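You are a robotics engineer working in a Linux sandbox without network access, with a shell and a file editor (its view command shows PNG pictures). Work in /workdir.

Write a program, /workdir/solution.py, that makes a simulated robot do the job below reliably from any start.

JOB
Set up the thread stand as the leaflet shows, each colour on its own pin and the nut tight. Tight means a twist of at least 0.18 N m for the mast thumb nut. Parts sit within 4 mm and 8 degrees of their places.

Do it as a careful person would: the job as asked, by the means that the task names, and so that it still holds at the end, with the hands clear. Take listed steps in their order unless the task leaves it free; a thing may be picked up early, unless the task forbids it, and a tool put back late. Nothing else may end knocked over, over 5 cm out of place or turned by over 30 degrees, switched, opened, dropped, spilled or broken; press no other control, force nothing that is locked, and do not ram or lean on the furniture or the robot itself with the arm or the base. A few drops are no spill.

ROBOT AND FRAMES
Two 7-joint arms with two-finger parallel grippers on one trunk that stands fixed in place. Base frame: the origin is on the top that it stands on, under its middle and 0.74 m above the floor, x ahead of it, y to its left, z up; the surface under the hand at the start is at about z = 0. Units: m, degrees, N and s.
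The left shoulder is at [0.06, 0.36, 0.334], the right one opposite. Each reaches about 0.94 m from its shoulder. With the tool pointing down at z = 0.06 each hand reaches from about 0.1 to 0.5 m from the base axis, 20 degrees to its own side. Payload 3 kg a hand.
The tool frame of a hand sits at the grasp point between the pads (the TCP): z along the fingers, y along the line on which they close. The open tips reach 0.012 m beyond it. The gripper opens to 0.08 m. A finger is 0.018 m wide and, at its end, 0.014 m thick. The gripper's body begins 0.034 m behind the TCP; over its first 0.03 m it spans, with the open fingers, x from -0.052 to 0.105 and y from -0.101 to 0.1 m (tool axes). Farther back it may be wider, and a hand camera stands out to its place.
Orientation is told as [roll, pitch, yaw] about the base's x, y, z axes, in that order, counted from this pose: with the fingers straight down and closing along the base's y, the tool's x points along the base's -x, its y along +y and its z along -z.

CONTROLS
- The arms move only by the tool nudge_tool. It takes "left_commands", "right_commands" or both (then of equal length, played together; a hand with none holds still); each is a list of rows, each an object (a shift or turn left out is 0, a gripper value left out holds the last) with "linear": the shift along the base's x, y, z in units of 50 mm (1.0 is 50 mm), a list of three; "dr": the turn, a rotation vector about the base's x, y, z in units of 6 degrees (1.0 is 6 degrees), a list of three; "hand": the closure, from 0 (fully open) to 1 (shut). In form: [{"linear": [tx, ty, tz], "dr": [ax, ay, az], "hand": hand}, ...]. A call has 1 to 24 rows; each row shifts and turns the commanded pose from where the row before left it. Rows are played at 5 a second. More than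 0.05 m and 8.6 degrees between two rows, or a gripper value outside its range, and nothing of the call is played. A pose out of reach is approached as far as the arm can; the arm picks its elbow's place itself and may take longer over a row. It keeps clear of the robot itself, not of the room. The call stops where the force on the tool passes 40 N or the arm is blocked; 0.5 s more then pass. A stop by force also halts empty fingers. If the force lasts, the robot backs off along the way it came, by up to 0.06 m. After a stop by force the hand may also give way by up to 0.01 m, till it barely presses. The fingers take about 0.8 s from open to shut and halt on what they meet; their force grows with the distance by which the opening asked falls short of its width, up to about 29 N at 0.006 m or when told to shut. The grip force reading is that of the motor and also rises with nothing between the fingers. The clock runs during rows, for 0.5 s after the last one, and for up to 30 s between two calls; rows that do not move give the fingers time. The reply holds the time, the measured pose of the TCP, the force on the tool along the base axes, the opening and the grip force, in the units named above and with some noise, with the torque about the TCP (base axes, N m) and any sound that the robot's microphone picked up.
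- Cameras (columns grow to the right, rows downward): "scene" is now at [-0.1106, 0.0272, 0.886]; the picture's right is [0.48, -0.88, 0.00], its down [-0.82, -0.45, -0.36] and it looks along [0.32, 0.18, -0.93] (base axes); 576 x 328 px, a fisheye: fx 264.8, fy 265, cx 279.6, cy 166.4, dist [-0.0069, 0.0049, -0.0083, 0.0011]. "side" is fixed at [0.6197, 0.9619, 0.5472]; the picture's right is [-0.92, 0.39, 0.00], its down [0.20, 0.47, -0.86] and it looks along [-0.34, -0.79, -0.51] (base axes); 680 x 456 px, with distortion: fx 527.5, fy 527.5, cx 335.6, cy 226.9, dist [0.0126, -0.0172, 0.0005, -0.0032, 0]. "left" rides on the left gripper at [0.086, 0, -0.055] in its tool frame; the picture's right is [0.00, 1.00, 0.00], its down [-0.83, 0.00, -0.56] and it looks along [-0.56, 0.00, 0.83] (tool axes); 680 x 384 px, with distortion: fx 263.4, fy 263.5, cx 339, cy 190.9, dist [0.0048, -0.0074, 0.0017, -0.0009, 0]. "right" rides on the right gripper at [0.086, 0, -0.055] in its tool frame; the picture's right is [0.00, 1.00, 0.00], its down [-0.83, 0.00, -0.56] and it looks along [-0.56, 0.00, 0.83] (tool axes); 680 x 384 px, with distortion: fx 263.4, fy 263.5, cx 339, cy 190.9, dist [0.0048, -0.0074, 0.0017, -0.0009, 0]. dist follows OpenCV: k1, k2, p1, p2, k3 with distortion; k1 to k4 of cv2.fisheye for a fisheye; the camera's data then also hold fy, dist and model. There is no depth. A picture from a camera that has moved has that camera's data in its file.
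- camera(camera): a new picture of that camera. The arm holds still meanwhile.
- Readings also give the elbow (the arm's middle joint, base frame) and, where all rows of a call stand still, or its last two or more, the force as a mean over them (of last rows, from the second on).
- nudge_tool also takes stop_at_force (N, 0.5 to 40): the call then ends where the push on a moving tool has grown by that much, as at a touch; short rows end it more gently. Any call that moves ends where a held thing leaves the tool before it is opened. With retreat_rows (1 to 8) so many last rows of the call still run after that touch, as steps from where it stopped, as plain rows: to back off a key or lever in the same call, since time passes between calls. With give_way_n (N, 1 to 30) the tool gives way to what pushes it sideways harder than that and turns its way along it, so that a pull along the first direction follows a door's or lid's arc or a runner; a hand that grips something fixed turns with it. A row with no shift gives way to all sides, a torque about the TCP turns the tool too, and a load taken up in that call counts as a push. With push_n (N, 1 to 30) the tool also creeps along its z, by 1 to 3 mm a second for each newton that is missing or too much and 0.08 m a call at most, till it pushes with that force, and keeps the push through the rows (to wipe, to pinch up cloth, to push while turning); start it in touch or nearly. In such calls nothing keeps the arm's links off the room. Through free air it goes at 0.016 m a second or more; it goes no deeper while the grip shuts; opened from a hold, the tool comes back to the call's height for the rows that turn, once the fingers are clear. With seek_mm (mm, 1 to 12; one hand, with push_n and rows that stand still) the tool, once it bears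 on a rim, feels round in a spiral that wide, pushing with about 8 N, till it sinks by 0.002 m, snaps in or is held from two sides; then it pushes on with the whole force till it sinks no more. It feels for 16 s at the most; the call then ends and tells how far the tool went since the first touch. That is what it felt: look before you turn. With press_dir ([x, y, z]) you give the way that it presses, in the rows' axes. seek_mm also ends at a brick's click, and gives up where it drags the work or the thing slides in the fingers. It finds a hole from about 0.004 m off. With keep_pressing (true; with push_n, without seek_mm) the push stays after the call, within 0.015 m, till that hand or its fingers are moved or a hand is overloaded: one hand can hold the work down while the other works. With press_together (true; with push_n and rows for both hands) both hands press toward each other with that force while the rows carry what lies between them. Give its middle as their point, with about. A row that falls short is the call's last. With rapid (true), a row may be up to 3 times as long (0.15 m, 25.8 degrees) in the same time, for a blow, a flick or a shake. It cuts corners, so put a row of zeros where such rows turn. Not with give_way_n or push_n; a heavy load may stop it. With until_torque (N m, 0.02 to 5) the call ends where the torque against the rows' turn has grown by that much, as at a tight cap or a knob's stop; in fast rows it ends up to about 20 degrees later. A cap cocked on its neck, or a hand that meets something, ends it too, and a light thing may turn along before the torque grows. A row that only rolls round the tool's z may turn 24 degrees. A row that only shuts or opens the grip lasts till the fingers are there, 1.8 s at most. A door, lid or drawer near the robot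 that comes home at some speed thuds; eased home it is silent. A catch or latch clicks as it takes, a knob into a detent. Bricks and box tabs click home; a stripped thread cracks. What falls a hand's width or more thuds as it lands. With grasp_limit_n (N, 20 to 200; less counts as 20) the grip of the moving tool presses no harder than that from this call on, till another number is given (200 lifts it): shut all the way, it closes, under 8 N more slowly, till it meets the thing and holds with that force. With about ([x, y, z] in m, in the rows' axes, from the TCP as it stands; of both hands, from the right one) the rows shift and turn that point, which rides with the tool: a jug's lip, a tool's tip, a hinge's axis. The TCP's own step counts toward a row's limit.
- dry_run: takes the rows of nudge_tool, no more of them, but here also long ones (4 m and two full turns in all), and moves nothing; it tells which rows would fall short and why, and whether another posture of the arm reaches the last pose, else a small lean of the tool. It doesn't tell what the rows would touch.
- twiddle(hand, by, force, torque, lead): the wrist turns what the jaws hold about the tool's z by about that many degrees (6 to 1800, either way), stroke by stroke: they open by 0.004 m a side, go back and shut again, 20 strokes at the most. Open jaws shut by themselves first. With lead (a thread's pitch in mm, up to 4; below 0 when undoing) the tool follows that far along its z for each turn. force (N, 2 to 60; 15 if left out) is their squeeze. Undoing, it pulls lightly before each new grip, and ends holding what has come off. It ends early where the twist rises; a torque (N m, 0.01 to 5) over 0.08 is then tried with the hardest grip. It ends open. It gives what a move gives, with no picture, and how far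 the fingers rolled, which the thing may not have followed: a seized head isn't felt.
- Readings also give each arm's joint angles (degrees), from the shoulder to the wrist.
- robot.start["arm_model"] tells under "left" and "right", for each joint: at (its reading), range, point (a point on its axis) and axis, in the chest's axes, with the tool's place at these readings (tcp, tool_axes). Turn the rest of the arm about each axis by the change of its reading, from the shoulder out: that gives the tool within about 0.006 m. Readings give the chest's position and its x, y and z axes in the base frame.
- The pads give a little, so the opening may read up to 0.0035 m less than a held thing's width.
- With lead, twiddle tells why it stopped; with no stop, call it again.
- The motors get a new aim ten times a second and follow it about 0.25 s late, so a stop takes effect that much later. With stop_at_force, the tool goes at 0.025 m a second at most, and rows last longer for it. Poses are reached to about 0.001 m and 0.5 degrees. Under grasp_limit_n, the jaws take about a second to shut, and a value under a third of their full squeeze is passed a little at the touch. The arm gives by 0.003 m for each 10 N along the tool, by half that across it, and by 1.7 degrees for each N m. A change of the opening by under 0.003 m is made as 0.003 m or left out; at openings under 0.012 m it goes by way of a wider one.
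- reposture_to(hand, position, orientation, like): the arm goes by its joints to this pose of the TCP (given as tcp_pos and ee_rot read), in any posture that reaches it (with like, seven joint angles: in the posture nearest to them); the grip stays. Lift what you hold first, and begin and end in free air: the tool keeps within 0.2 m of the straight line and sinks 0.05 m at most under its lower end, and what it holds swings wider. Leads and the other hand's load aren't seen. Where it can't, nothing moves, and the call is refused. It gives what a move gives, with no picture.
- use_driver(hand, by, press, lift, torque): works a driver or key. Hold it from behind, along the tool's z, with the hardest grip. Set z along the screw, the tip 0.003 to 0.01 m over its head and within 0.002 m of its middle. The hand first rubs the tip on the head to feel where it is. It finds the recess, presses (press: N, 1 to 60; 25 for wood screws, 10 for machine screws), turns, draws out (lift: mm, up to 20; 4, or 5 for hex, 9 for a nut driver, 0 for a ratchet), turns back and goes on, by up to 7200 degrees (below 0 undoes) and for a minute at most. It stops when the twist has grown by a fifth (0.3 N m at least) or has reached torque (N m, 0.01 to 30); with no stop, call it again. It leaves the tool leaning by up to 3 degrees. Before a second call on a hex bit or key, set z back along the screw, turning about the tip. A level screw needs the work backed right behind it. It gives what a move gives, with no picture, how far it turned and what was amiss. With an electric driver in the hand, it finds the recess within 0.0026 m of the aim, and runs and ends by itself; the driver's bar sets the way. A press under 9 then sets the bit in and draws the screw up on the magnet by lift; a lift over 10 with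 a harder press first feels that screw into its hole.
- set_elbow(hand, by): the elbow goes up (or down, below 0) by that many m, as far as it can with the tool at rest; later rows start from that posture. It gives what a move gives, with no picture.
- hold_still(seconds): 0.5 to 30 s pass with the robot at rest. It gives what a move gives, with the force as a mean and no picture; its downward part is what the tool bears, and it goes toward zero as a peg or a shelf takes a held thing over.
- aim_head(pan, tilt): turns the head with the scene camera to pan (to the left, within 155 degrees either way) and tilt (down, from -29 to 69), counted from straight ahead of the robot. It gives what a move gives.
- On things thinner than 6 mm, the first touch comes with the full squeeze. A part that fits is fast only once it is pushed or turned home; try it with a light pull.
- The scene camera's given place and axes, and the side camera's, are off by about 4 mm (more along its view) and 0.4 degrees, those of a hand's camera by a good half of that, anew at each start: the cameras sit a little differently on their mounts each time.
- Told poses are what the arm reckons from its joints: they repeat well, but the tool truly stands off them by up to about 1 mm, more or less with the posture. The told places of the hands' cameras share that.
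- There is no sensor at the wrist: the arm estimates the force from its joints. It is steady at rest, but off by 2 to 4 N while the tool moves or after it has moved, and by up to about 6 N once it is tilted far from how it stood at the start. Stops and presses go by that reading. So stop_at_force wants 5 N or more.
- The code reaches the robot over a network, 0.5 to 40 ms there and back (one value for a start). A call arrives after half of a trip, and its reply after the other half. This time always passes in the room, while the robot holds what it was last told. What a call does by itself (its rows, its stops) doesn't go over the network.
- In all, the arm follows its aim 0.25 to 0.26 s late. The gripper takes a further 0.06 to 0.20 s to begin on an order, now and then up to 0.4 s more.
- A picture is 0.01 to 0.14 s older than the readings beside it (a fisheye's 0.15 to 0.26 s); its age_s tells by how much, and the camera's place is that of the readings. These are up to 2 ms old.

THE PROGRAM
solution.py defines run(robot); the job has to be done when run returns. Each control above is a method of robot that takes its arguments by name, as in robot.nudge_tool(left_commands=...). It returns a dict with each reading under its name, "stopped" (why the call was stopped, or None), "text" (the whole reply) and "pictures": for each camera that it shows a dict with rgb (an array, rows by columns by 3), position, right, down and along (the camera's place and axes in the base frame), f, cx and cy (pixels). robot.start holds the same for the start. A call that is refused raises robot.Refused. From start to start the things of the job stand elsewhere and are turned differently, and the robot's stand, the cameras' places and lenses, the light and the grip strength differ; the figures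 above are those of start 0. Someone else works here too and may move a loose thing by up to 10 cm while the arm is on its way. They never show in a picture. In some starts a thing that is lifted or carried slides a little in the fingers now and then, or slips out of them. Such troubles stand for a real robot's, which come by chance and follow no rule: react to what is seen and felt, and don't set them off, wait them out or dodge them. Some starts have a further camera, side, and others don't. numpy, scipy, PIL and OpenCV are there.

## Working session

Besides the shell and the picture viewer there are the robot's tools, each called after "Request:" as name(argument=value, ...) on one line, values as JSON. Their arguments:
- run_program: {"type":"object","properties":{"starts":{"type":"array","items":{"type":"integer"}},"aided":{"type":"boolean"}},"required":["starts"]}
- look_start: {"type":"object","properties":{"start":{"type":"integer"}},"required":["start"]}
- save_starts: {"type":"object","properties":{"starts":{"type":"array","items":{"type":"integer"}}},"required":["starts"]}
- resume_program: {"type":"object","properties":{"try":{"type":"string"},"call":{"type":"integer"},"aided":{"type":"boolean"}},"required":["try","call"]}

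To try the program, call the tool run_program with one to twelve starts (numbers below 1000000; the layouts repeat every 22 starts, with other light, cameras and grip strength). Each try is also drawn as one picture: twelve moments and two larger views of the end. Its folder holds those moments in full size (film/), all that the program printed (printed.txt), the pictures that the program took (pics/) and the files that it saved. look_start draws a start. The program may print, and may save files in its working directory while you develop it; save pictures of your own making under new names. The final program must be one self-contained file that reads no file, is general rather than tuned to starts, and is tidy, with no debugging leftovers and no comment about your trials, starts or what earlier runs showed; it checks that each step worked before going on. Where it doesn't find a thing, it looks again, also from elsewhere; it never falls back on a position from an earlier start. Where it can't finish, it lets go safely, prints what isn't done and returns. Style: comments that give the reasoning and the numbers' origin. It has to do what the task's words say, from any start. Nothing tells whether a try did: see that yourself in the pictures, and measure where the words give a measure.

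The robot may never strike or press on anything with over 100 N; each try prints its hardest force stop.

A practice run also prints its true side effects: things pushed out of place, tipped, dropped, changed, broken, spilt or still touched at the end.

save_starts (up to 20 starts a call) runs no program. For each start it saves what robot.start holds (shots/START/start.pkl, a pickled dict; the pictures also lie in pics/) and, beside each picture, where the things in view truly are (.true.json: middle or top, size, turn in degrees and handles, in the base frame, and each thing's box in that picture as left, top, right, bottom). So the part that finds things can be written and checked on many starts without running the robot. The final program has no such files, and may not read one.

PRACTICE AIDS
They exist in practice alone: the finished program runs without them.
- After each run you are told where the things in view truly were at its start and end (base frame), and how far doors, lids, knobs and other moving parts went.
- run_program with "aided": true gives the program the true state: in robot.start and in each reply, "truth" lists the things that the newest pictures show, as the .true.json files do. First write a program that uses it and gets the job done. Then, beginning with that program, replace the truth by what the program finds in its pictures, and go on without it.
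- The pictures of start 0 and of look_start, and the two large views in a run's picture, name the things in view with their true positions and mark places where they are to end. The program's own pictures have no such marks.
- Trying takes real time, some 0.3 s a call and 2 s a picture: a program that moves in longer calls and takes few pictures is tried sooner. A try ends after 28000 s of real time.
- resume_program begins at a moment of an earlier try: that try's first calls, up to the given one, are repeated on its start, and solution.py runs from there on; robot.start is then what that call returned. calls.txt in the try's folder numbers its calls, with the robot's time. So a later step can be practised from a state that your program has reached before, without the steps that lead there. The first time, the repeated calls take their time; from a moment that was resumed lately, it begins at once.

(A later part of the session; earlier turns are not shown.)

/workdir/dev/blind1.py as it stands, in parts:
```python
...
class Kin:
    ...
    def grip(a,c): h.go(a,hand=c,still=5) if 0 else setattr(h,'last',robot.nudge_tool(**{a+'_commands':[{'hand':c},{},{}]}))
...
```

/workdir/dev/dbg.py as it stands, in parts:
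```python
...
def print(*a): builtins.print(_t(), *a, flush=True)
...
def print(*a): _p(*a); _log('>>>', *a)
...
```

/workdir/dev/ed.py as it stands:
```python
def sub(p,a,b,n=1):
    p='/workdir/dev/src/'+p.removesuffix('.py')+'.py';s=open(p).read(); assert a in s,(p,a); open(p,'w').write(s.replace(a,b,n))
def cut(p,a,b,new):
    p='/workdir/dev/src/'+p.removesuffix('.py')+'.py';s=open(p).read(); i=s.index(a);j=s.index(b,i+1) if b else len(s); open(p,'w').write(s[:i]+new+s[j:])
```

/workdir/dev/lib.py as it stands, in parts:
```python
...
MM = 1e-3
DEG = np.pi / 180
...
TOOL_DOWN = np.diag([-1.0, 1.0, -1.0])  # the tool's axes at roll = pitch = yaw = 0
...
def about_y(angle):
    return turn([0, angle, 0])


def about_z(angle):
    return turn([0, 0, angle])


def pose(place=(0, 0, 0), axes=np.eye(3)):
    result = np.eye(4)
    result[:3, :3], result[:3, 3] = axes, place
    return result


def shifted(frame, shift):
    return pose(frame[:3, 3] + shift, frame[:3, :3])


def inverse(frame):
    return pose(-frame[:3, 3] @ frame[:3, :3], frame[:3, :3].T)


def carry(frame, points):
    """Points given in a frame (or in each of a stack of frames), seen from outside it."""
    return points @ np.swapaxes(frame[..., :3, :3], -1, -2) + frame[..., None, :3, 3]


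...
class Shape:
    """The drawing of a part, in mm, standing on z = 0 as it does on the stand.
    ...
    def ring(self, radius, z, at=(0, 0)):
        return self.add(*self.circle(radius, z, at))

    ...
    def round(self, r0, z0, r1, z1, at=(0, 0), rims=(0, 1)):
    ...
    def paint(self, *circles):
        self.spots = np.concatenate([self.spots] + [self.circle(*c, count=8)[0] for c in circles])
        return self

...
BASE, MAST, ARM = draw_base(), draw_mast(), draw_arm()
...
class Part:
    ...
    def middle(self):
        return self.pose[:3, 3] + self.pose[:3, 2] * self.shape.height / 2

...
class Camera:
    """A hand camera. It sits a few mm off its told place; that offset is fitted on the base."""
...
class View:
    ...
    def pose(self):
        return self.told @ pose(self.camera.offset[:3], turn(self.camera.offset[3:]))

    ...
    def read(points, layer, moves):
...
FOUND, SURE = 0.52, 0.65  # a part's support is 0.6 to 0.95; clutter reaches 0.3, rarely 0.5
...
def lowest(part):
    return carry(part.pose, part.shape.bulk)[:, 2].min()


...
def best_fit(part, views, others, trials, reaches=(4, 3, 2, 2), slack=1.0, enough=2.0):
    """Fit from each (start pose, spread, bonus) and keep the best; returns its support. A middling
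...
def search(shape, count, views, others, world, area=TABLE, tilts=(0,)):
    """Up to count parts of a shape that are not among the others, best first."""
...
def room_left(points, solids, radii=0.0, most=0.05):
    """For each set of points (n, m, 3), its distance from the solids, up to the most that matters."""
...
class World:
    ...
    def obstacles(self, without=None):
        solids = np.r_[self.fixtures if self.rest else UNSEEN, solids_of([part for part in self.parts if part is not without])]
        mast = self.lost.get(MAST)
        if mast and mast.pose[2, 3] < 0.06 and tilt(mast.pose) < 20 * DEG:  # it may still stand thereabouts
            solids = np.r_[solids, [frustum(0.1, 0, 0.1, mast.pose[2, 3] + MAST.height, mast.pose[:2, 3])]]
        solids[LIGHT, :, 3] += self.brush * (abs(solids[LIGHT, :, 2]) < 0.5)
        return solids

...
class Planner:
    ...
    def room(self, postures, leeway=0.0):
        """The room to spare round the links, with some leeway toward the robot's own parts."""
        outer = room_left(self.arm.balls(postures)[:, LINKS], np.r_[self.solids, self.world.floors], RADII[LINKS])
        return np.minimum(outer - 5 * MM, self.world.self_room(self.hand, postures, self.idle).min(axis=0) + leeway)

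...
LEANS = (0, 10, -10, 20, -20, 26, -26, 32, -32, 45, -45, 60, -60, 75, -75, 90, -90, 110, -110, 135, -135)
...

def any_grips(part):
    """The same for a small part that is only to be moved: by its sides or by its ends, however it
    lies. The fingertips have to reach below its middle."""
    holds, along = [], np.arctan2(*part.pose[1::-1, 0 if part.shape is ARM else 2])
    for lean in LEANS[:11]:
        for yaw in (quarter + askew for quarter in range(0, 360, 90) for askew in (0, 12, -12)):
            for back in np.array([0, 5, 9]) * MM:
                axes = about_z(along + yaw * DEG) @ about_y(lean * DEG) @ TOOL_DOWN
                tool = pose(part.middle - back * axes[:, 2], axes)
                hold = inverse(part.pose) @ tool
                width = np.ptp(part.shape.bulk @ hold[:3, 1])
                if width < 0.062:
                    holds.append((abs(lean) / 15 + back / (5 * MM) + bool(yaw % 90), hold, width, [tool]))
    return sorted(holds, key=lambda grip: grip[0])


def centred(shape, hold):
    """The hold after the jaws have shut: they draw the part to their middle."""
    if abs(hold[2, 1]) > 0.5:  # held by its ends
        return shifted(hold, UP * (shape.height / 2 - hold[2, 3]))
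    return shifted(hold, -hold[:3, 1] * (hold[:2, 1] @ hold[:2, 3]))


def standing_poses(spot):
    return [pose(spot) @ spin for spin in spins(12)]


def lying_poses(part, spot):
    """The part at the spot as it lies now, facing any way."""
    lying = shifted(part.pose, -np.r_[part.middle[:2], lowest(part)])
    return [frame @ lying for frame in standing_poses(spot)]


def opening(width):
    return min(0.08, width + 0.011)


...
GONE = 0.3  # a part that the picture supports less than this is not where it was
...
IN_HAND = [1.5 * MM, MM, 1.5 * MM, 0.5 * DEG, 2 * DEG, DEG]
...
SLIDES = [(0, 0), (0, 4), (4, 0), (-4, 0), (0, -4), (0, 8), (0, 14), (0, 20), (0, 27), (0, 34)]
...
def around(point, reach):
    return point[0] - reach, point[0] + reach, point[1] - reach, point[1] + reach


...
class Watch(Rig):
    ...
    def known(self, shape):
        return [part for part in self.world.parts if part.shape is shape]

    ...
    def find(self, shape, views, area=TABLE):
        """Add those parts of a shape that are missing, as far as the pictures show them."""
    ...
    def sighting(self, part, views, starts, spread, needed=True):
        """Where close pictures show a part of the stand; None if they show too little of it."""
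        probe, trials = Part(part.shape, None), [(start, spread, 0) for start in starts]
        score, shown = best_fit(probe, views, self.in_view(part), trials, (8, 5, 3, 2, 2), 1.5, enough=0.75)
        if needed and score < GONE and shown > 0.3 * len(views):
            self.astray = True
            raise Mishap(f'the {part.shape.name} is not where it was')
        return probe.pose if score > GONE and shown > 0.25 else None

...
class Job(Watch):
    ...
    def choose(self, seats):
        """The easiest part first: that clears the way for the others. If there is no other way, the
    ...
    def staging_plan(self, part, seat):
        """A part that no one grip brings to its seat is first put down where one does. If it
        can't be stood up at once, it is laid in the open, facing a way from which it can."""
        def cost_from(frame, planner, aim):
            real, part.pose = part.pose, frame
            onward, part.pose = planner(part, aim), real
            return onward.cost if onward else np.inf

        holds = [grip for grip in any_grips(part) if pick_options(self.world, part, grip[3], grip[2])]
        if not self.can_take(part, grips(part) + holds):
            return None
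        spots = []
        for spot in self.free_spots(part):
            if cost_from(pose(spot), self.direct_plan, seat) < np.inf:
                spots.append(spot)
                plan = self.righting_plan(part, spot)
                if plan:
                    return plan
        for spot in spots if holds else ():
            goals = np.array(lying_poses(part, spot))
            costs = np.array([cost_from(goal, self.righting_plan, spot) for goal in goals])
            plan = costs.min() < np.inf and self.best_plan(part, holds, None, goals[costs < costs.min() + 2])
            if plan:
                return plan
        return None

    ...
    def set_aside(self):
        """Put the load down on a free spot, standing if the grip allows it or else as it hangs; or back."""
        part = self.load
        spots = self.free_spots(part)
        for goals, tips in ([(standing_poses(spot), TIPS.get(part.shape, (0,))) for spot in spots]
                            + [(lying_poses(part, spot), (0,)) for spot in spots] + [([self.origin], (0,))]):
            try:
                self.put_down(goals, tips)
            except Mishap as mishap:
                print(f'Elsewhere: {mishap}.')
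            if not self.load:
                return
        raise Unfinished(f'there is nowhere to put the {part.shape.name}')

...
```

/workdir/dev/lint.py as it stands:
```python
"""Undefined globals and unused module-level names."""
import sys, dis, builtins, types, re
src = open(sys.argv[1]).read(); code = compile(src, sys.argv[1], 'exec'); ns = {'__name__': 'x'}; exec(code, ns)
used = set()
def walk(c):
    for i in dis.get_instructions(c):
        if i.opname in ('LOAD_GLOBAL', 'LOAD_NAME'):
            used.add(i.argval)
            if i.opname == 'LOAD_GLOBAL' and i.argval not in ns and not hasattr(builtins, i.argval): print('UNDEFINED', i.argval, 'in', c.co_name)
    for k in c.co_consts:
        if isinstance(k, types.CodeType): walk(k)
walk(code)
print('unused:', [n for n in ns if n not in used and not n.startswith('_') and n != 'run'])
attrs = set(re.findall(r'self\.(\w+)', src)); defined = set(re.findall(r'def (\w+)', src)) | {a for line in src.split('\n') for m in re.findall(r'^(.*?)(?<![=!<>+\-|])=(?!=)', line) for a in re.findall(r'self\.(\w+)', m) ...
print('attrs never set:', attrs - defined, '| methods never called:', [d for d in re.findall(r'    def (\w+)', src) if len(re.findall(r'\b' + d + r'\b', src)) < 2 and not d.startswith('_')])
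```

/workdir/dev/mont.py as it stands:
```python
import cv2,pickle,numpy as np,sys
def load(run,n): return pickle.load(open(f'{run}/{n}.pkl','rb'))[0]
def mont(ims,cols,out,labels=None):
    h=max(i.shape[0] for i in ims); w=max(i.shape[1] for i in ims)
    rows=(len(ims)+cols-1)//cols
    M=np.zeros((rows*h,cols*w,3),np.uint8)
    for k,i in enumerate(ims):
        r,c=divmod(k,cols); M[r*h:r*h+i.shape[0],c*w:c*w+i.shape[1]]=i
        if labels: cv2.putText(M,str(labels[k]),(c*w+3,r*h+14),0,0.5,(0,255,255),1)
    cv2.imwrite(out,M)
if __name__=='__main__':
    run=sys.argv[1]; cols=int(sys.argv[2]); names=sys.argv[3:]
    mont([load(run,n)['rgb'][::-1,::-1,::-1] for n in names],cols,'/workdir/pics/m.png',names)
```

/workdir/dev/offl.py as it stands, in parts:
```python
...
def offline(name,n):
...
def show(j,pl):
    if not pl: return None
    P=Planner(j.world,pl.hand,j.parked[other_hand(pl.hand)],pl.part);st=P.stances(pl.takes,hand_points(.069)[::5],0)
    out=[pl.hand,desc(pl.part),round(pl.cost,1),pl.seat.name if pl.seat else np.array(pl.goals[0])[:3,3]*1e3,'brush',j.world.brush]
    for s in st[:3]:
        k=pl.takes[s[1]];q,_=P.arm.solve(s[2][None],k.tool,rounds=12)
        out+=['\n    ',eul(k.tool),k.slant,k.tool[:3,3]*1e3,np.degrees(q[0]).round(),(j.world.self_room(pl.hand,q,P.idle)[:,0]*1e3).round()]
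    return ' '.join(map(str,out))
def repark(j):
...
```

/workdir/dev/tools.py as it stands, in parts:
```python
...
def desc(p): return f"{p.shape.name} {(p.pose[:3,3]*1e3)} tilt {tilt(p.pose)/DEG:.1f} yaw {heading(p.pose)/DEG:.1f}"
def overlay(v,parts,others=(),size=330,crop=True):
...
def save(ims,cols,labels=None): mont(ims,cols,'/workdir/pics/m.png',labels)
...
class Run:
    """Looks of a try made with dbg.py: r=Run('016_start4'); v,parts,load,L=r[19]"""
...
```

View /workdir/pics/m.png

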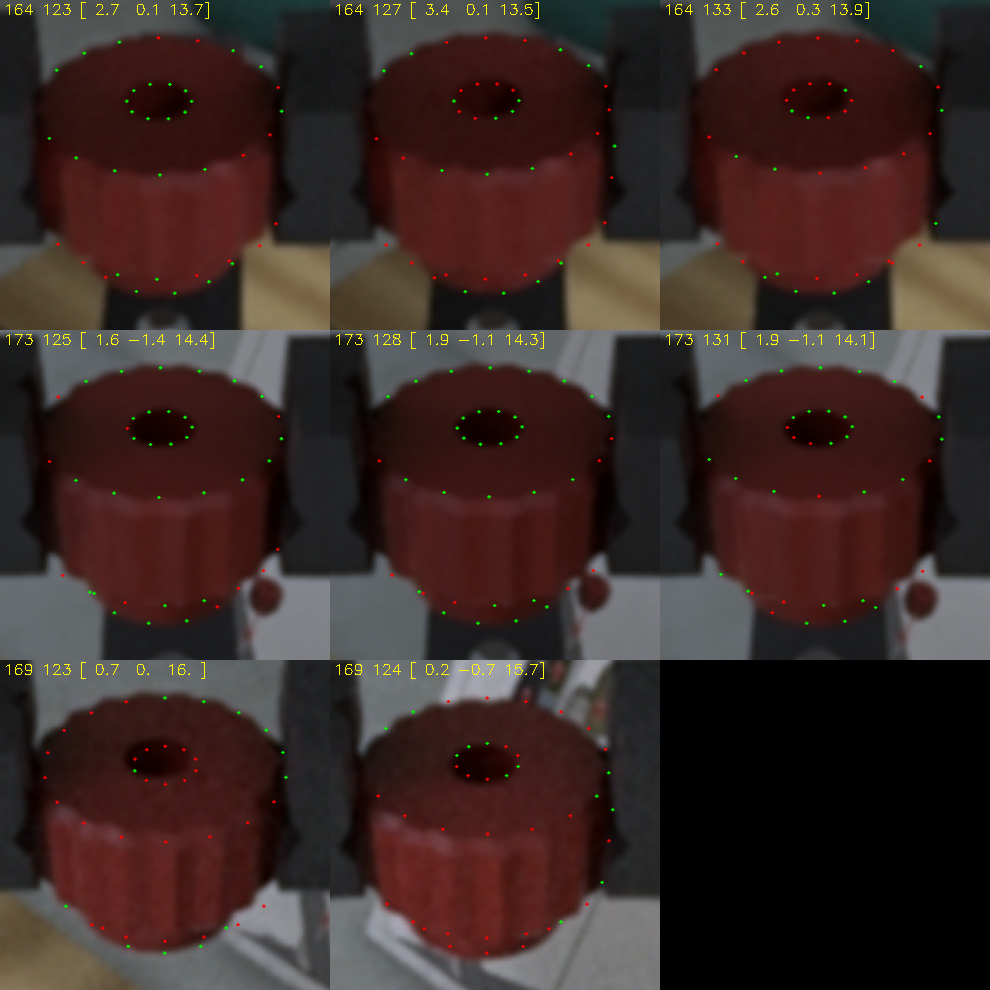

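```bash
cd /workdir/dev; export OMP_NUM_THREADS=1; sed -n 120,180p src/2_shapes.py; cat > /tmp/n2.py <<'EOF'
import glob,re,numpy as np,collections
np.set_printoptions(precision=1,suppress=True,linewidth=200)
for batch in ('038','039'):
    D=collections.defaultdict(list);miss=collections.Counter();takes=collections.Counter()
    for f in sorted(glob.glob(f'/workdir/runs/{batch}*/log.txt')):
        cur=None
        for l in open(f):
            m=re.search(r'TOOK ([a-z ]+?) \[',l)
            if m: cur=m[1];D[cur].append([]);takes[cur]+=1
            m=re.search(r'LOAD \d+ ([0-9.]+) hold .*moved \[(.*?)\]',l)
            if m: D[cur][-1].append([float(x) for x in m[2].split()]+[float(m[1])])
            if 'met the rim' in l: miss[cur]+=1
    print(batch)
    for k,v in D.items():
        a=np.array([np.median(x,axis=0) for x in v if x]);sl=a[:,2]>2.5
        print(f'{k:10s} takes {takes[k]} rim {miss[k]} slid {sl.sum()} mean',a[~sl].mean(0),'sd',a[~sl].std(0),'min',a[~sl].min(0),'max',a[~sl].max(0))
        if k in('nut','mast','spacer'): print('    ',' '.join(str(x[:3]) for x in a))
EOF
python3 /tmp/n2.py
```

```text
        axes = about_z(quarter * np.pi / 2)
        shape.line(axes @ [99.3, -69, 13], axes @ [99.3, 69, 13])
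        points, tangents = Shape.circle(30.3, 13, (69, 69), 20)
        shape.add(points[1:5] @ axes.T, tangents[1:5] @ axes.T)
        shape.round(3, PLATE_TOP, 3, PIN_TOP - 2, (axes @ [PIN_PITCH, PIN_PITCH, 0])[:2], rims=())
    return shape


def draw_mast():
    shape = Shape('mast', None).block(6.8, 6.8, 0, 176.3).block(4.9, 4.9, 176.3, 203.3, rims=(1,))
    return shape.round(2.9, 203.3, 2.9, 220, rims=())


def draw_arm():
    shape = Shape('guide arm', 'dark').block(93.5, 9.9, 0, 6.2, rims=(1,)).oblong(5.3, 5.3, 6.2)
    for x in (-82, 82):  # the eyelets
        shape.ring(6.1, 6.5, (x, 0)).ring(2.7, 6.5, (x, 0))
    return shape.paint((5, 6.2, (-60, 0)), (5, 6.2, (60, 0)))


BASE, MAST, ARM = draw_base(), draw_mast(), draw_arm()
PAD = Shape('pad', 'dark').round(29, 0, 29, 10).ring(3.8, 10).ring(3.8, 0).paint((20, 10), (20, 0))
HOLDER = (Shape('holder', 'blue').round(20.9, 0, 15, 50).ring(3.1, 50).ring(3.1, 0)
          .paint((9, 50), (18, 25), (12, 0)))
CONE = (Shape('cone', 'pale').round(27.8, 0, 26.4, 11, rims=(0,)).round(30.8, 11, 22.5, 99)
        .round(22.5, 99, 14.5, 104, rims=(1,)).round(14.5, 104, 13, 118, rims=(1,))
        .ring(10, 118).paint((11.5, 118), (13.8, 111)))
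SPACER = (Shape('spacer', 'pale').round(12, 0, 12, 18).ring(7.4, 18).ring(7.4, 0)
          .paint((9.7, 18), (12, 9), (9.7, 0)))
NUT = (Shape('nut', 'red').round(7.8, 0, 7.8, 6, rims=(0,)).round(12.5, 6, 12.5, 16.6, rims=(0,))
       .ring(11.7, 17.1).ring(3.1, 17.1).ring(3.1, 0).paint((8, 17.1), (12.5, 11), (10, 6)))
# The wooden socket in which the mast is kept; it is fixed to the workplace.
RACK = Shape("mast's rest", None).block(13.5, 13.5, 0, 30)
BIN = Shape('bin', None).block(155, 99, 0, 80)


class Part:
    def __init__(self, shape, frame):
        self.shape, self.pose = shape, frame
        self.score = 0.0  # how well the last pictures bore it out
        self.tints = []  # a cone's thread, as each picture showed it

    @property
    def middle(self):
        return self.pose[:3, 3] + self.pose[:3, 2] * self.shape.height / 2

    def solids(self):
        return placed(self.shape.solids, self.pose)


def solids_of(parts):
    return np.concatenate([NO_SOLIDS] + [part.solids() for part in parts])


def finger_solids(gap):
    """In the tool's frame: 14 mm thick at the tips, 26 mm at the palm; 1 mm is added round them."""
    finger = box([-0.011, gap / 2 - MM, -0.06], [0.011, 0.1, 0.013])
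    finger[6] = np.array([0, 1, 0.26, -gap / 2 - 0.0185]) / np.hypot(1, 0.26)
    return np.array([finger, finger * [1, -1, 1, 1]])


038
pad        takes 49 rim 0 slid 1 mean [-0.3  0.1  0.2  0.9] sd [0.5 0.7 0.6 0.1] min [-1.2 -1.3 -1.6  0.7] max [1.3 1.3 2.  1. ]
holder     takes 48 rim 0 slid 2 mean [ 0.1  0.1 -0.   0.8] sd [0.4 0.5 0.4 0.1] min [-0.6 -1.1 -1.3  0.7] max [1.1 1.  0.8 0.9]
mast       takes 12 rim 10 slid 1 mean [0.3 0.2 0.6 0.9] sd [2.3 0.4 1.3 0. ] min [-2.1 -0.5 -1.9  0.8] max [6.9 0.9 2.5 0.9]
     [1.4 0.4 0.7] [-0.6 -0.2  2.6] [ 0.8  0.3 -1.5] [-0.8  0.5  1.2] [ 6.9 -0.2 -1.9] [-0.2  0.4  0.3] [ 0.3 -0.4  1. ] [-2.   0.4  1.1] [ 0.8 -0.2 -0.7] [-2.1  0.9  2.5] [-0.3 -0.5  2. ] [-1.1  0.5  1.4]
cone       takes 49 rim 0 slid 4 mean [ 0.4  0.1 -0.   0.8] sd [0.8 0.7 0.7 0.1] min [-1.9 -1.6 -1.9  0.5] max [2.  1.9 1.8 0.9]
guide arm  takes 26 rim 0 slid 1 mean [0.  0.4 0.1 0.9] sd [0.6 0.7 0.8 0. ] min [-0.9 -0.9 -1.   0.8] max [1.2 1.4 2.4 1. ]
spacer     takes 12 rim 0 slid 0 mean [ 0.2  0.3 -0.2  0.9] sd [0.8 0.6 0.8 0.1] min [-0.5 -0.9 -2.8  0.7] max [2.7 1.1 0.5 1. ]
     [ 0.2  0.8 -0.2] [-0.5  0.5 -0.6] [-0.2  0.2  0.2] [-0.1 -0.4  0.5] [ 2.7 -0.9 -2.8] [ 0.2 -0.1  0.1] [-0.1  1.   0.1] [0.3 0.4 0.3] [0.2 1.1 0.1] [-0.2  0.8  0.1] [0.2 0.2 0.4] [-0.5  0.5 -0.4]
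nut        takes 18 rim 2 slid 0 mean [ 0.3  0.3 -0.3  0.8] sd [0.4 0.8 0.5 0. ] min [-0.2 -1.1 -1.1  0.7] max [0.9 1.3 0.3 0.8]
     [ 0.   1.1 -0.6] [ 0.3 -0.7  0.2] [0.8 0.9 0. ] [0.9 0.4 0.3] [-0.2  1.3 -1. ] [ 0.6  0.  -0.1] [0.3 1.2 0.1] [-0.1 -1.1 -0.3] [-0.1 -0.2 -0.6] [ 0.7 -0.5  0.3] [ 0.1  0.5 -1.1]
039
pad        takes 40 rim 0 slid 0 mean [-0.2 -0.1  0.2  0.9] sd [0.8 0.8 0.6 0. ] min [-1.1 -1.1 -1.8  0.8] max [4.  1.9 1.6 1. ]
holder     takes 42 rim 1 slid 1 mean [0.1 0.  0.1 0.8] sd [0.7 0.5 0.5 0. ] min [-0.6 -0.8 -1.7  0.7] max [3.4 1.1 1.4 0.9]
mast       takes 10 rim 0 slid 0 mean [-0.4  0.2  0.9  0.9] sd [1.  0.7 0.6 0. ] min [-2.  -1.2  0.1  0.8] max [1.2 1.2 1.7 0.9]
     [ 0.6 -0.6  0.7] [-0.2 -1.2  0.1] [-0.1  1.2  0.8] [-0.8  1.1  0.4] [-2.   0.1  1.7] [-1.8  0.5  1.6] [1.2 0.3 1.2] [0.  0.  0.1] [-0.3  0.2  1.3]
cone       takes 39 rim 0 slid 0 mean [ 0.3 -0.   0.   0.8] sd [0.7 0.7 0.7 0.1] min [-1.2 -1.2 -1.4  0.7] max [1.5 1.7 2.1 0.9]
guide arm  takes 18 rim 0 slid 0 mean [-0.2  0.3  0.2  0.9] sd [0.7 0.7 0.6 0. ] min [-1.4 -1.2 -1.2  0.8] max [1.1 2.1 1.4 1. ]
spacer     takes 9 rim 0 slid 0 mean [ 0.3 -0.   0.3  0.9] sd [0.3 0.6 0.5 0. ] min [-0.1 -1.1 -0.6  0.8] max [1.  1.  1.2 0.9]
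     [-0.1  0.7  0.6] [ 0.   0.1 -0.6] [ 0.2 -0.1  0.3] [ 0.4 -0.3  0.4] [ 0.4 -1.1  0.1] [ 1.  -0.3  1.2] [0.3 1.  0.4] [ 0.2 -0.5  0.1] [-0.1  0.1  0.1]
nut        takes 17 rim 13 slid 0 mean [ 1.7  0.5 -1.   0.8] sd [1.3 0.5 0.8 0. ] min [ 0.1 -0.7 -2.1  0.8] max [3.2 1.  0.  0.9]
     [ 3.1  0.7 -1.9] [ 0.4  0.4 -0.4] [0.1 0.8 0. ] [ 0.8  0.8 -0.1] [ 0.1 -0.7 -0.3] [ 3.2  1.  -0.5] [ 2.8  0.6 -1.8] [ 2.3  0.7 -1.7] [ 2.8  0.1 -2.1]
```

```bash
cd /workdir/dev; export OMP_NUM_THREADS=1; cat > /tmp/n3.py <<'EOF'
from tools import *
import lib
data=[]
for d in sorted(glob.glob('/workdir/runs/03[89]*')):
    r=Run(d.split('/')[-1]);prev=False;k=0
    for n,l in r.L.items():
        isn=any(a=='nut' and b for a,_,b in l['parts'])
        if isn and not prev: grasp=l['hold'];k=0
        prev=isn
        if isn and k<3: data.append((d[-3:],r[n][0],l['tool'],grasp)); data[-1][1].camera=copy=Camera(); copy.offset=l['offset'].copy();copy.gains=l['gains'];k+=1
print(len(data))
def nut(R,top,rt):
    return (Shape('nut', 'red').round(7.8, 0, 7.8, 6, rims=(0,)).round(R, 6, R, top-.5, rims=(0,))
       .ring(rt, top).ring(3.1, top).ring(3.1, 0).paint((8, 17.1), (12.5, 11), (10, 6)))
def run(shape,pen):
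    out=[]
    for name,v,tool,grasp in data:
        part=Part(shape,None)
        S=[(x,z,a) for a in (0,8,-8,16,-16) for x,z in SLIDES]
        slides=[pose(np.array([x,0,z])*MM,about_y(a*DEG)) for x,z,a in S]
        holds=[grasp,grasp]+[grasp@inverse(s) for s in slides[1:]]
        bon=[.05,0]+[-pen*(x!=0 or z<0) for x,z,a in S[1:]]
        trials=[(tool@inverse(h),(tool[:3,:3],IN_HAND),b) for h,b in zip(holds,bon)]
        best_fit(part,[v],[],trials,(8,5,3,2,2),slack=1.5,enough=SURE)
        out.append(np.r_[((inverse(tool)@part.pose)[:3,3]-inverse(grasp)[:3,3])*1e3,part.score*100])
    a=np.array(out);return f'mean {a.mean(0)} sd {a.std(0)} n>1.5 {(abs(a[:,0])>1.5).sum()}'
for R,top,rt in ((12.5,17.1,11.7),(12.8,17.1,12),(13,17.1,12.2),(13,17.1,11.7),(13.2,17.1,12.4),(12.8,17.6,12),(13,17.6,12.2)):
    for pen in (0,.08): print(R,top,rt,pen,run(nut(R,top,rt),pen),flush=True)
EOF
PYTHONPATH=$PYTHONPATH:. python3 /tmp/n3.py
```

```text
74
12.5 17.1 11.7 0 mean [ 1.   0.3 -0.5 81. ] sd [1.6 0.8 0.9 8. ] n>1.5 20
12.5 17.1 11.7 0.08 mean [ 0.4  0.4 -0.1 79. ] sd [1.  0.8 1.1 8.1] n>1.5 2
12.8 17.1 12 0 mean [ 0.2  0.3  0.  78.3] sd [1.4 0.8 0.8 7.5] n>1.5 9
12.8 17.1 12 0.08 mean [ 0.1  0.3  0.1 77.7] sd [1.  0.8 0.7 7.6] n>1.5 4
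13 17.1 12.2 0 mean [-0.5  0.4  0.5 77.3] sd [1.3 0.7 1.3 8. ] n>1.5 15
13 17.1 12.2 0.08 mean [-0.2  0.4  0.3 76.3] sd [0.8 0.7 1.2 7.8] n>1.5 6
13 17.1 11.7 0 mean [-0.4  0.3  0.1 78.3] sd [1.  0.7 0.9 8.5] n>1.5 8
13 17.1 11.7 0.08 mean [-0.1  0.3  0.1 77.6] sd [0.6 0.7 1.3 8.8] n>1.5 1
13.2 17.1 12.4 0 mean [-0.6  0.4  0.6 76. ] sd [1.8 0.7 1.1 7.4] n>1.5 23
13.2 17.1 12.4 0.08 mean [-0.2  0.3  0.5 74.7] sd [1.4 0.7 1.2 7.8] n>1.5 14
12.8 17.6 12 0 mean [-0.2  0.4  0.5 79.4] sd [1.2 0.7 0.9 7.9] n>1.5 10
12.8 17.6 12 0.08 mean [-0.1  0.4  0.4 79.2] sd [1.  0.7 0.8 7.8] n>1.5 7
13 17.6 12.2 0 mean [-0.4  0.4  0.8 77.5] sd [1.3 0.7 1.  7.9] n>1.5 15
13 17.6 12.2 0.08 mean [-0.2  0.4  0.6 76.8] sd [1.  0.7 1.  8. ] n>1.5 8
```

```bash
cd /workdir/dev; export OMP_NUM_THREADS=1; python3 - <<'EOF'
s=open('/tmp/n3.py').read()
s=s[:s.index('for R,top,rt in')]+'''for R,top,rt in ((12.7,17.1,11.7),(12.8,17.1,11.7),(12.9,17.1,11.7),(12.8,17.3,11.6),(12.8,17.1,11.4)):
    for pen in (0,.04): print(R,top,rt,pen,run(nut(R,top,rt),pen),flush=True)
'''
open('/tmp/n4.py','w').write(s)
EOF
PYTHONPATH=$PYTHONPATH:. python3 /tmp/n4.py
cat > /tmp/m1.py <<'EOF'
exec(open('offl.py').read())
r,j=offline('039_start176',95)
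for n in (95,98,101,104):
    if n in r.L: print(n,[desc(p) for p in r[n][1] if p.shape is MAST])
ims=[r[n][0] for n in (92,93,94)]
save([overlay(v,[],crop=False) for v in ims],2)
EOF
PYTHONPATH=$PYTHONPATH:. python3 /tmp/m1.py
```

```text
74
12.7 17.1 11.7 0 mean [ 0.4  0.4 -0.3 79.8] sd [1.3 0.8 0.8 7.7] n>1.5 10
12.7 17.1 11.7 0.04 mean [ 0.2  0.4 -0.2 79.2] sd [1.  0.8 0.7 7.7] n>1.5 2
12.8 17.1 11.7 0 mean [ 0.3  0.3 -0.2 79. ] sd [1.3 0.8 0.8 8.1] n>1.5 7
12.8 17.1 11.7 0.04 mean [ 0.1  0.4 -0.  78.6] sd [1.  0.8 1.2 8.2] n>1.5 2
12.9 17.1 11.7 0 mean [-0.1  0.3 -0.  78.7] sd [0.9 0.7 0.9 8. ] n>1.5 6
12.9 17.1 11.7 0.04 mean [-0.1  0.3 -0.  78.4] sd [0.7 0.7 0.8 8.1] n>1.5 2
12.8 17.3 11.6 0 mean [ 0.1  0.3  0.  79.1] sd [0.6 0.7 0.8 8. ] n>1.5 1
12.8 17.3 11.6 0.04 mean [ 0.1  0.3  0.  79. ] sd [0.5 0.7 0.8 8.5] n>1.5 0
12.8 17.1 11.4 0 mean [ 0.4  0.3 -0.4 77.9] sd [1.3 0.7 0.8 7.8] n>1.5 6
12.8 17.1 11.4 0.04 mean [ 0.3  0.3 -0.3 77.5] sd [1.1 0.7 0.7 7.6] n>1.5 2
95 []
98 []
101 []
```

View /workdir/pics/m.png

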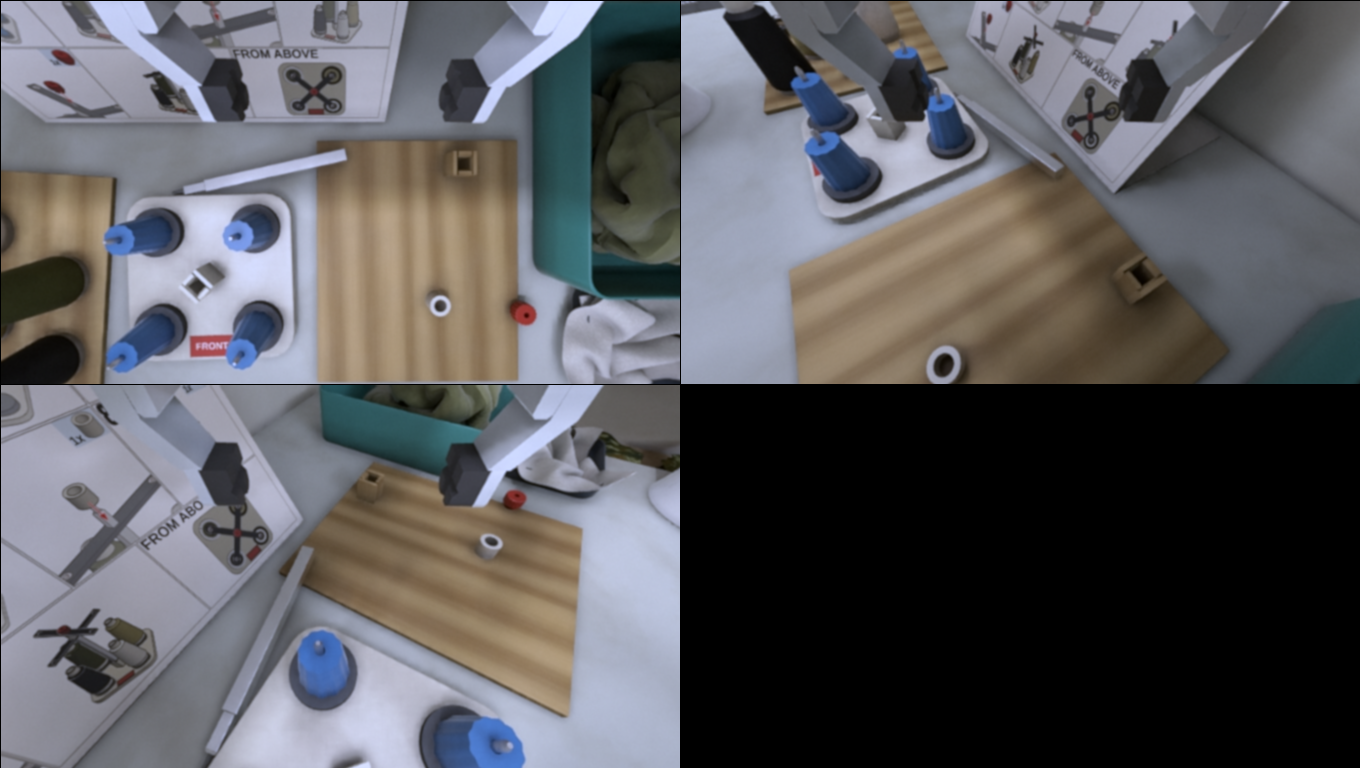

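```bash
cd /workdir/dev; export OMP_NUM_THREADS=1; python3 - <<'EOF'
from ed import *
sub('2_shapes','''round(12.5, 6, 12.5, 16.6, rims=(0,))
       .ring(11.7, 17.1).ring(3.1, 17.1).ring(3.1, 0).paint((8, 17.1), (12.5, 11), (10, 6)))''',
'''round(12.8, 6, 12.8, 16.8, rims=(0,))
       .ring(11.6, 17.3).ring(3.1, 17.3).ring(3.1, 0).paint((8, 17.3), (12.5, 11), (10, 6)))''')
cut('7_grips','def any_grips(part):','def centred(','''def any_grips(part):
    """The same for a part that is only to be moved: by its sides or by its ends, however it lies; a long
    one also away from its middle. The fingertips have to reach below its axis."""
    axis = part.pose[:3, 0 if part.shape is ARM else 2]
    offsets = (0, 30, -30, 60, -60) if part.shape in (MAST, ARM) else (0,)
    holds = []
    for lean, quarter, askew, back, offset in product(LEANS[:11], range(0, 360, 90), (0, 12, -12), (0, 5, 9), offsets):
        axes = about_z(np.arctan2(axis[1], axis[0]) + (quarter + askew) * DEG) @ about_y(lean * DEG) @ TOOL_DOWN
        tool = pose(part.middle + (offset * axis - back * axes[:, 2]) * MM, axes)
        hold = inverse(part.pose) @ tool
        width = np.ptp(part.shape.bulk @ hold[:3, 1])
        if width < 0.062 and not (askew and len(offsets) > 1):
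            holds.append((abs(lean) / 15 + back / 5 + bool(askew) + abs(offset) / 30, hold, width, [tool]))
    return sorted(holds, key=lambda grip: grip[0])


''')
cut('7_grips','def lying_poses(part, spot):','def opening(','''def lying_poses(world, part, spot):
    """The part at the spot as it lies now, facing any way in which it has room."""
    lying = shifted(part.pose, -np.r_[part.middle[:2], lowest(part)])
    frames = np.array(standing_poses(spot)) @ lying
    return frames[room_left(carry(frames, part.shape.bulk), world.obstacles(part)) > 0.01]


''')
sub('9b_job','goals = np.array(lying_poses(part, spot))','goals = lying_poses(self.world, part, spot)')
sub('9b_job','costs.min() < np.inf and self.best_plan','costs.min(initial=np.inf) < np.inf and self.best_plan')
sub('9b_job','[(lying_poses(part, spot), (0,)) for spot in spots]','[(lying_poses(self.world, part, spot), (0,)) for spot in spots]')
sub('9a_watch','''        if needed and score < GONE and shown > 0.3 * len(views):
            self.astray = True
            raise''','''        self.astray = needed and score < GONE and shown > 0.3 * len(views)
        if self.astray:
            raise''')
EOF
python3 build.py; python3 lint.py lib.py; sed -n 120,255p src/6_room.py
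cat > /tmp/m2.py <<'EOF'
exec(open('offl.py').read())
r,j=offline('039_start176',95);repark(j)
vs=[r[n][0] for n in (92,93,94)]
t=time.time();j.find(MAST,vs,around([.45,0],.2));m=j.known(MAST)[0];print(desc(m),m.score,m.pose[:3,2],time.time()-t)
seat=[s for s in j.seats if s.shape is MAST]
t=time.time()
try: pl=j.choose(seat);print(show(j,pl),time.time()-t)
except Exception as e: print('ERR',repr(e),time.time()-t)
EOF
PYTHONPATH=$PYTHONPATH:. python3 /tmp/m2.py
```

```text
unused: []
attrs never set: set() | methods never called: []
    def shun(self, hand, postures, idle):
        """The controller has kept the arm from these postures: widen the margin that is tightest there."""
        rooms = self.self_room(hand, postures, idle).min(axis=1)
        if rooms.min() < 0.03:
            self.margins[rooms.argmin()] += max(0, rooms.min()) + 3 * MM


def other_hand(hand):
    return HANDS[hand == 'left']


# --------------------------------------------------------------------- paths

STEP = 0.03  # a row's length in free air, for 0.15 m/s
# The most that each joint turns in one move by the joints: over so little, the robot goes straight.
STRIDE = np.radians([30, 30, 30, 30, 45, 45, 90])


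def leg(start, end, step=STEP):
    swing = np.linalg.norm(turn_of(end[:3, :3] @ start[:3, :3].T))
    count = int(np.ceil(max(distance(start, end) / step, swing / (7.5 * DEG), 1)))
    return np.array([between(start, end, share) for share in np.arange(1, count + 1) / count])


def strides(start, end, share=1.0):
    count = int(np.ceil(abs((end - start) / STRIDE).max() / share + 1e-6))
    return np.linspace(start, end, count + 1)[1:]


def at_height(frame, z):
    return shifted(frame, UP * (z - frame[2, 3]))


# A pose that the tool might take. It comes down to it along slant, whose z is 1.
Option = namedtuple('Option', 'cost tool slant')


def station(option, cloud, level):
    """The pose on the way to an option at which the cloud is clear of the level and of all that might be loose."""
    rise = max(level, LOOSE_TOP) + ROOMY + 2 * MM - carry(option.tool, cloud)[:, 2].min()
    return shifted(option.tool, option.slant * max(0, rise))


class Planner:
    """Plans for one hand while the other arm stands still."""

    def __init__(self, world, hand, idle, without=None):
        self.world, self.hand, self.idle = world, hand, idle
        self.arm, self.solids = world.arms[hand], world.obstacles(without)

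    def room(self, postures, leeway=0.0):
        """The room to spare round the links, with some leeway toward the robot's own parts."""
        outer = room_left(self.arm.balls(postures)[:, LINKS], np.r_[self.solids, self.world.floors], RADII[LINKS])
        return np.minimum(outer - 5 * MM, self.world.self_room(self.hand, postures, self.idle).min(axis=0) + leeway)

    def stances(self, options, cloud, level, enough=40):
        """The ways to hold one of the options, coming down to it from its station.

        Each is (cost, the option's index, the posture at the station); the cheapest come first.
        """
        if not options:
            return []
        tools = np.array([option.tool for option in options])
        tops = np.array([station(option, cloud, level) for option in options])
        postures, which = self.arm.postures_for(tools)
        costs, found = np.array([option.cost for option in options])[which] + self.arm.strain(postures), []
        for batch in np.array_split(np.argsort(costs), len(costs) // 50 + 1):
            room = np.ones(len(batch))
            for share in (0, 0.25, 0.5, 0.75, 1):
                if len(batch):
                    goals = (tools + share * (tops - tools))[which[batch]]
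                    postures[batch], reached = self.arm.solve(postures[batch], goals, rounds=3 if share else 0)
                    room = np.minimum(room, self.room(postures[batch], leeway=2.5 * self.world.brush * (1 - share)))
                    batch, room = batch[reached & (room > 0)], room[reached & (room > 0)]
            found += zip(costs[batch] + 2 * ramp(room, 0.02, 0), which[batch], postures[batch])
            if len(found) >= enough:
                break
        return sorted(found, key=lambda stance: stance[0])

    def way_out(self, posture, tool, cloud):
        """The posture and pose straight above these where the hand has room to cross, or the most it can get."""
        least = min(0.0, self.room(posture[None])[0] - 2 * MM)
        snug = min(SNUG, room_left(carry(tool[None], cloud), self.solids)[0] - MM)
        best = self.lacking_room(posture[None], cloud).sum(), posture, tool
        while best[0] < 0 and tool[2, 3] < 0.45:
            tool = shifted(tool, UP * 0.015)
            after, reached = self.arm.solve(posture[None], tool, rounds=6, to_spare=0)
            if (not reached[0] or abs(after - posture).max() > 25 * DEG or self.room(after)[0] < least
                    or room_left(carry(tool[None], cloud), self.solids)[0] < snug):
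                break
            posture, room = after[0], self.lacking_room(after, cloud).sum()
            if room > best[0] + MM or room == 0:
                best = room, posture, tool
        return best[1:]

    def lacking_room(self, postures, cloud):
        """For each posture, the room that is lacking (as 0 or less) round the links, round the hand,
        and over what might be loose. The fingers have to point below the level."""
        tools = self.arm.tools(postures)
        points = carry(tools, cloud[::3])
        rooms = np.c_[self.room(postures), room_left(points, self.solids) - ROOMY, points[..., 2].min(axis=1) - LOOSE_TOP - ROOMY]
        return np.where(tools[:, 2, 2, None] < -0.2, np.minimum(rooms, 0), -1)

    def route(self, start, goal, cloud):
        """Postures a stride apart that lead to the goal, or None. The straight way is tried first,
        and then ways over postures that are scattered about it, ever more widely."""
        ends = np.array([start, goal])
        lacking = self.lacking_room(ends, cloud)
        spacing = 0.04 if lacking[:, 1].any() else 0.1  # of a stride: the hand can't pass through a thing unnoticed

        def free(postures):  # an end that lacks room may be left, as long as that room grows
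            nearness = ramp(cdist(postures / STRIDE, ends / STRIDE), 1.5, 0)
            return (self.lacking_room(postures, cloud) >= ((lacking - 2 * MM) * nearness[..., None]).min(axis=1)).all(axis=1)

        chance = np.random.default_rng()
        for spread in (0, 0.5, 1.0, 1.5):
            nodes = start + chance.random((250 if spread else 0, 1)) * (goal - start)
            nodes = np.clip(nodes + spread * STRIDE * chance.normal(size=nodes.shape), *self.arm.limits + [[0.1], [-0.1]])
            nodes = np.r_[ends, nodes[free(nodes)]] if spread else ends
            lengths, checked = cdist(nodes / STRIDE, nodes / STRIDE) ** 1.5 + 1, set()
            for _ in range(60):
                before = dijkstra(lengths, indices=1, return_predecessors=True)[1]
                if before[0] < 0:
                    break
                hops = [(0, before[0])]
                while hops[-1][1] != 1:
                    hops.append((hops[-1][1], before[hops[-1][1]]))
                for a, b in set(hops) - checked:
                    checked.add((a, b))
                    if not free(strides(nodes[a], nodes[b], spacing)).all():
                        lengths[a, b] = lengths[b, a] = 0
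                if all(lengths[hop] for hop in hops):
                    return np.concatenate([strides(nodes[a], nodes[b]) for a, b in hops])
        return None


park left [460. 640. 280.] [ 35.  -6.   0. 134.  -0.  52.  35.]
park right [ 440. -560.  280.] [-28. -17.  -0. 145.  -0.  52. -28.]
mast [495.5 -11.7  17.2] tilt 93.1 yaw -23.8 0.7725364004467763 [-0.2  1.  -0.1] 12.739267826080322
ERR Mishap('no way is found to take a mast') 1.3614017963409424
```

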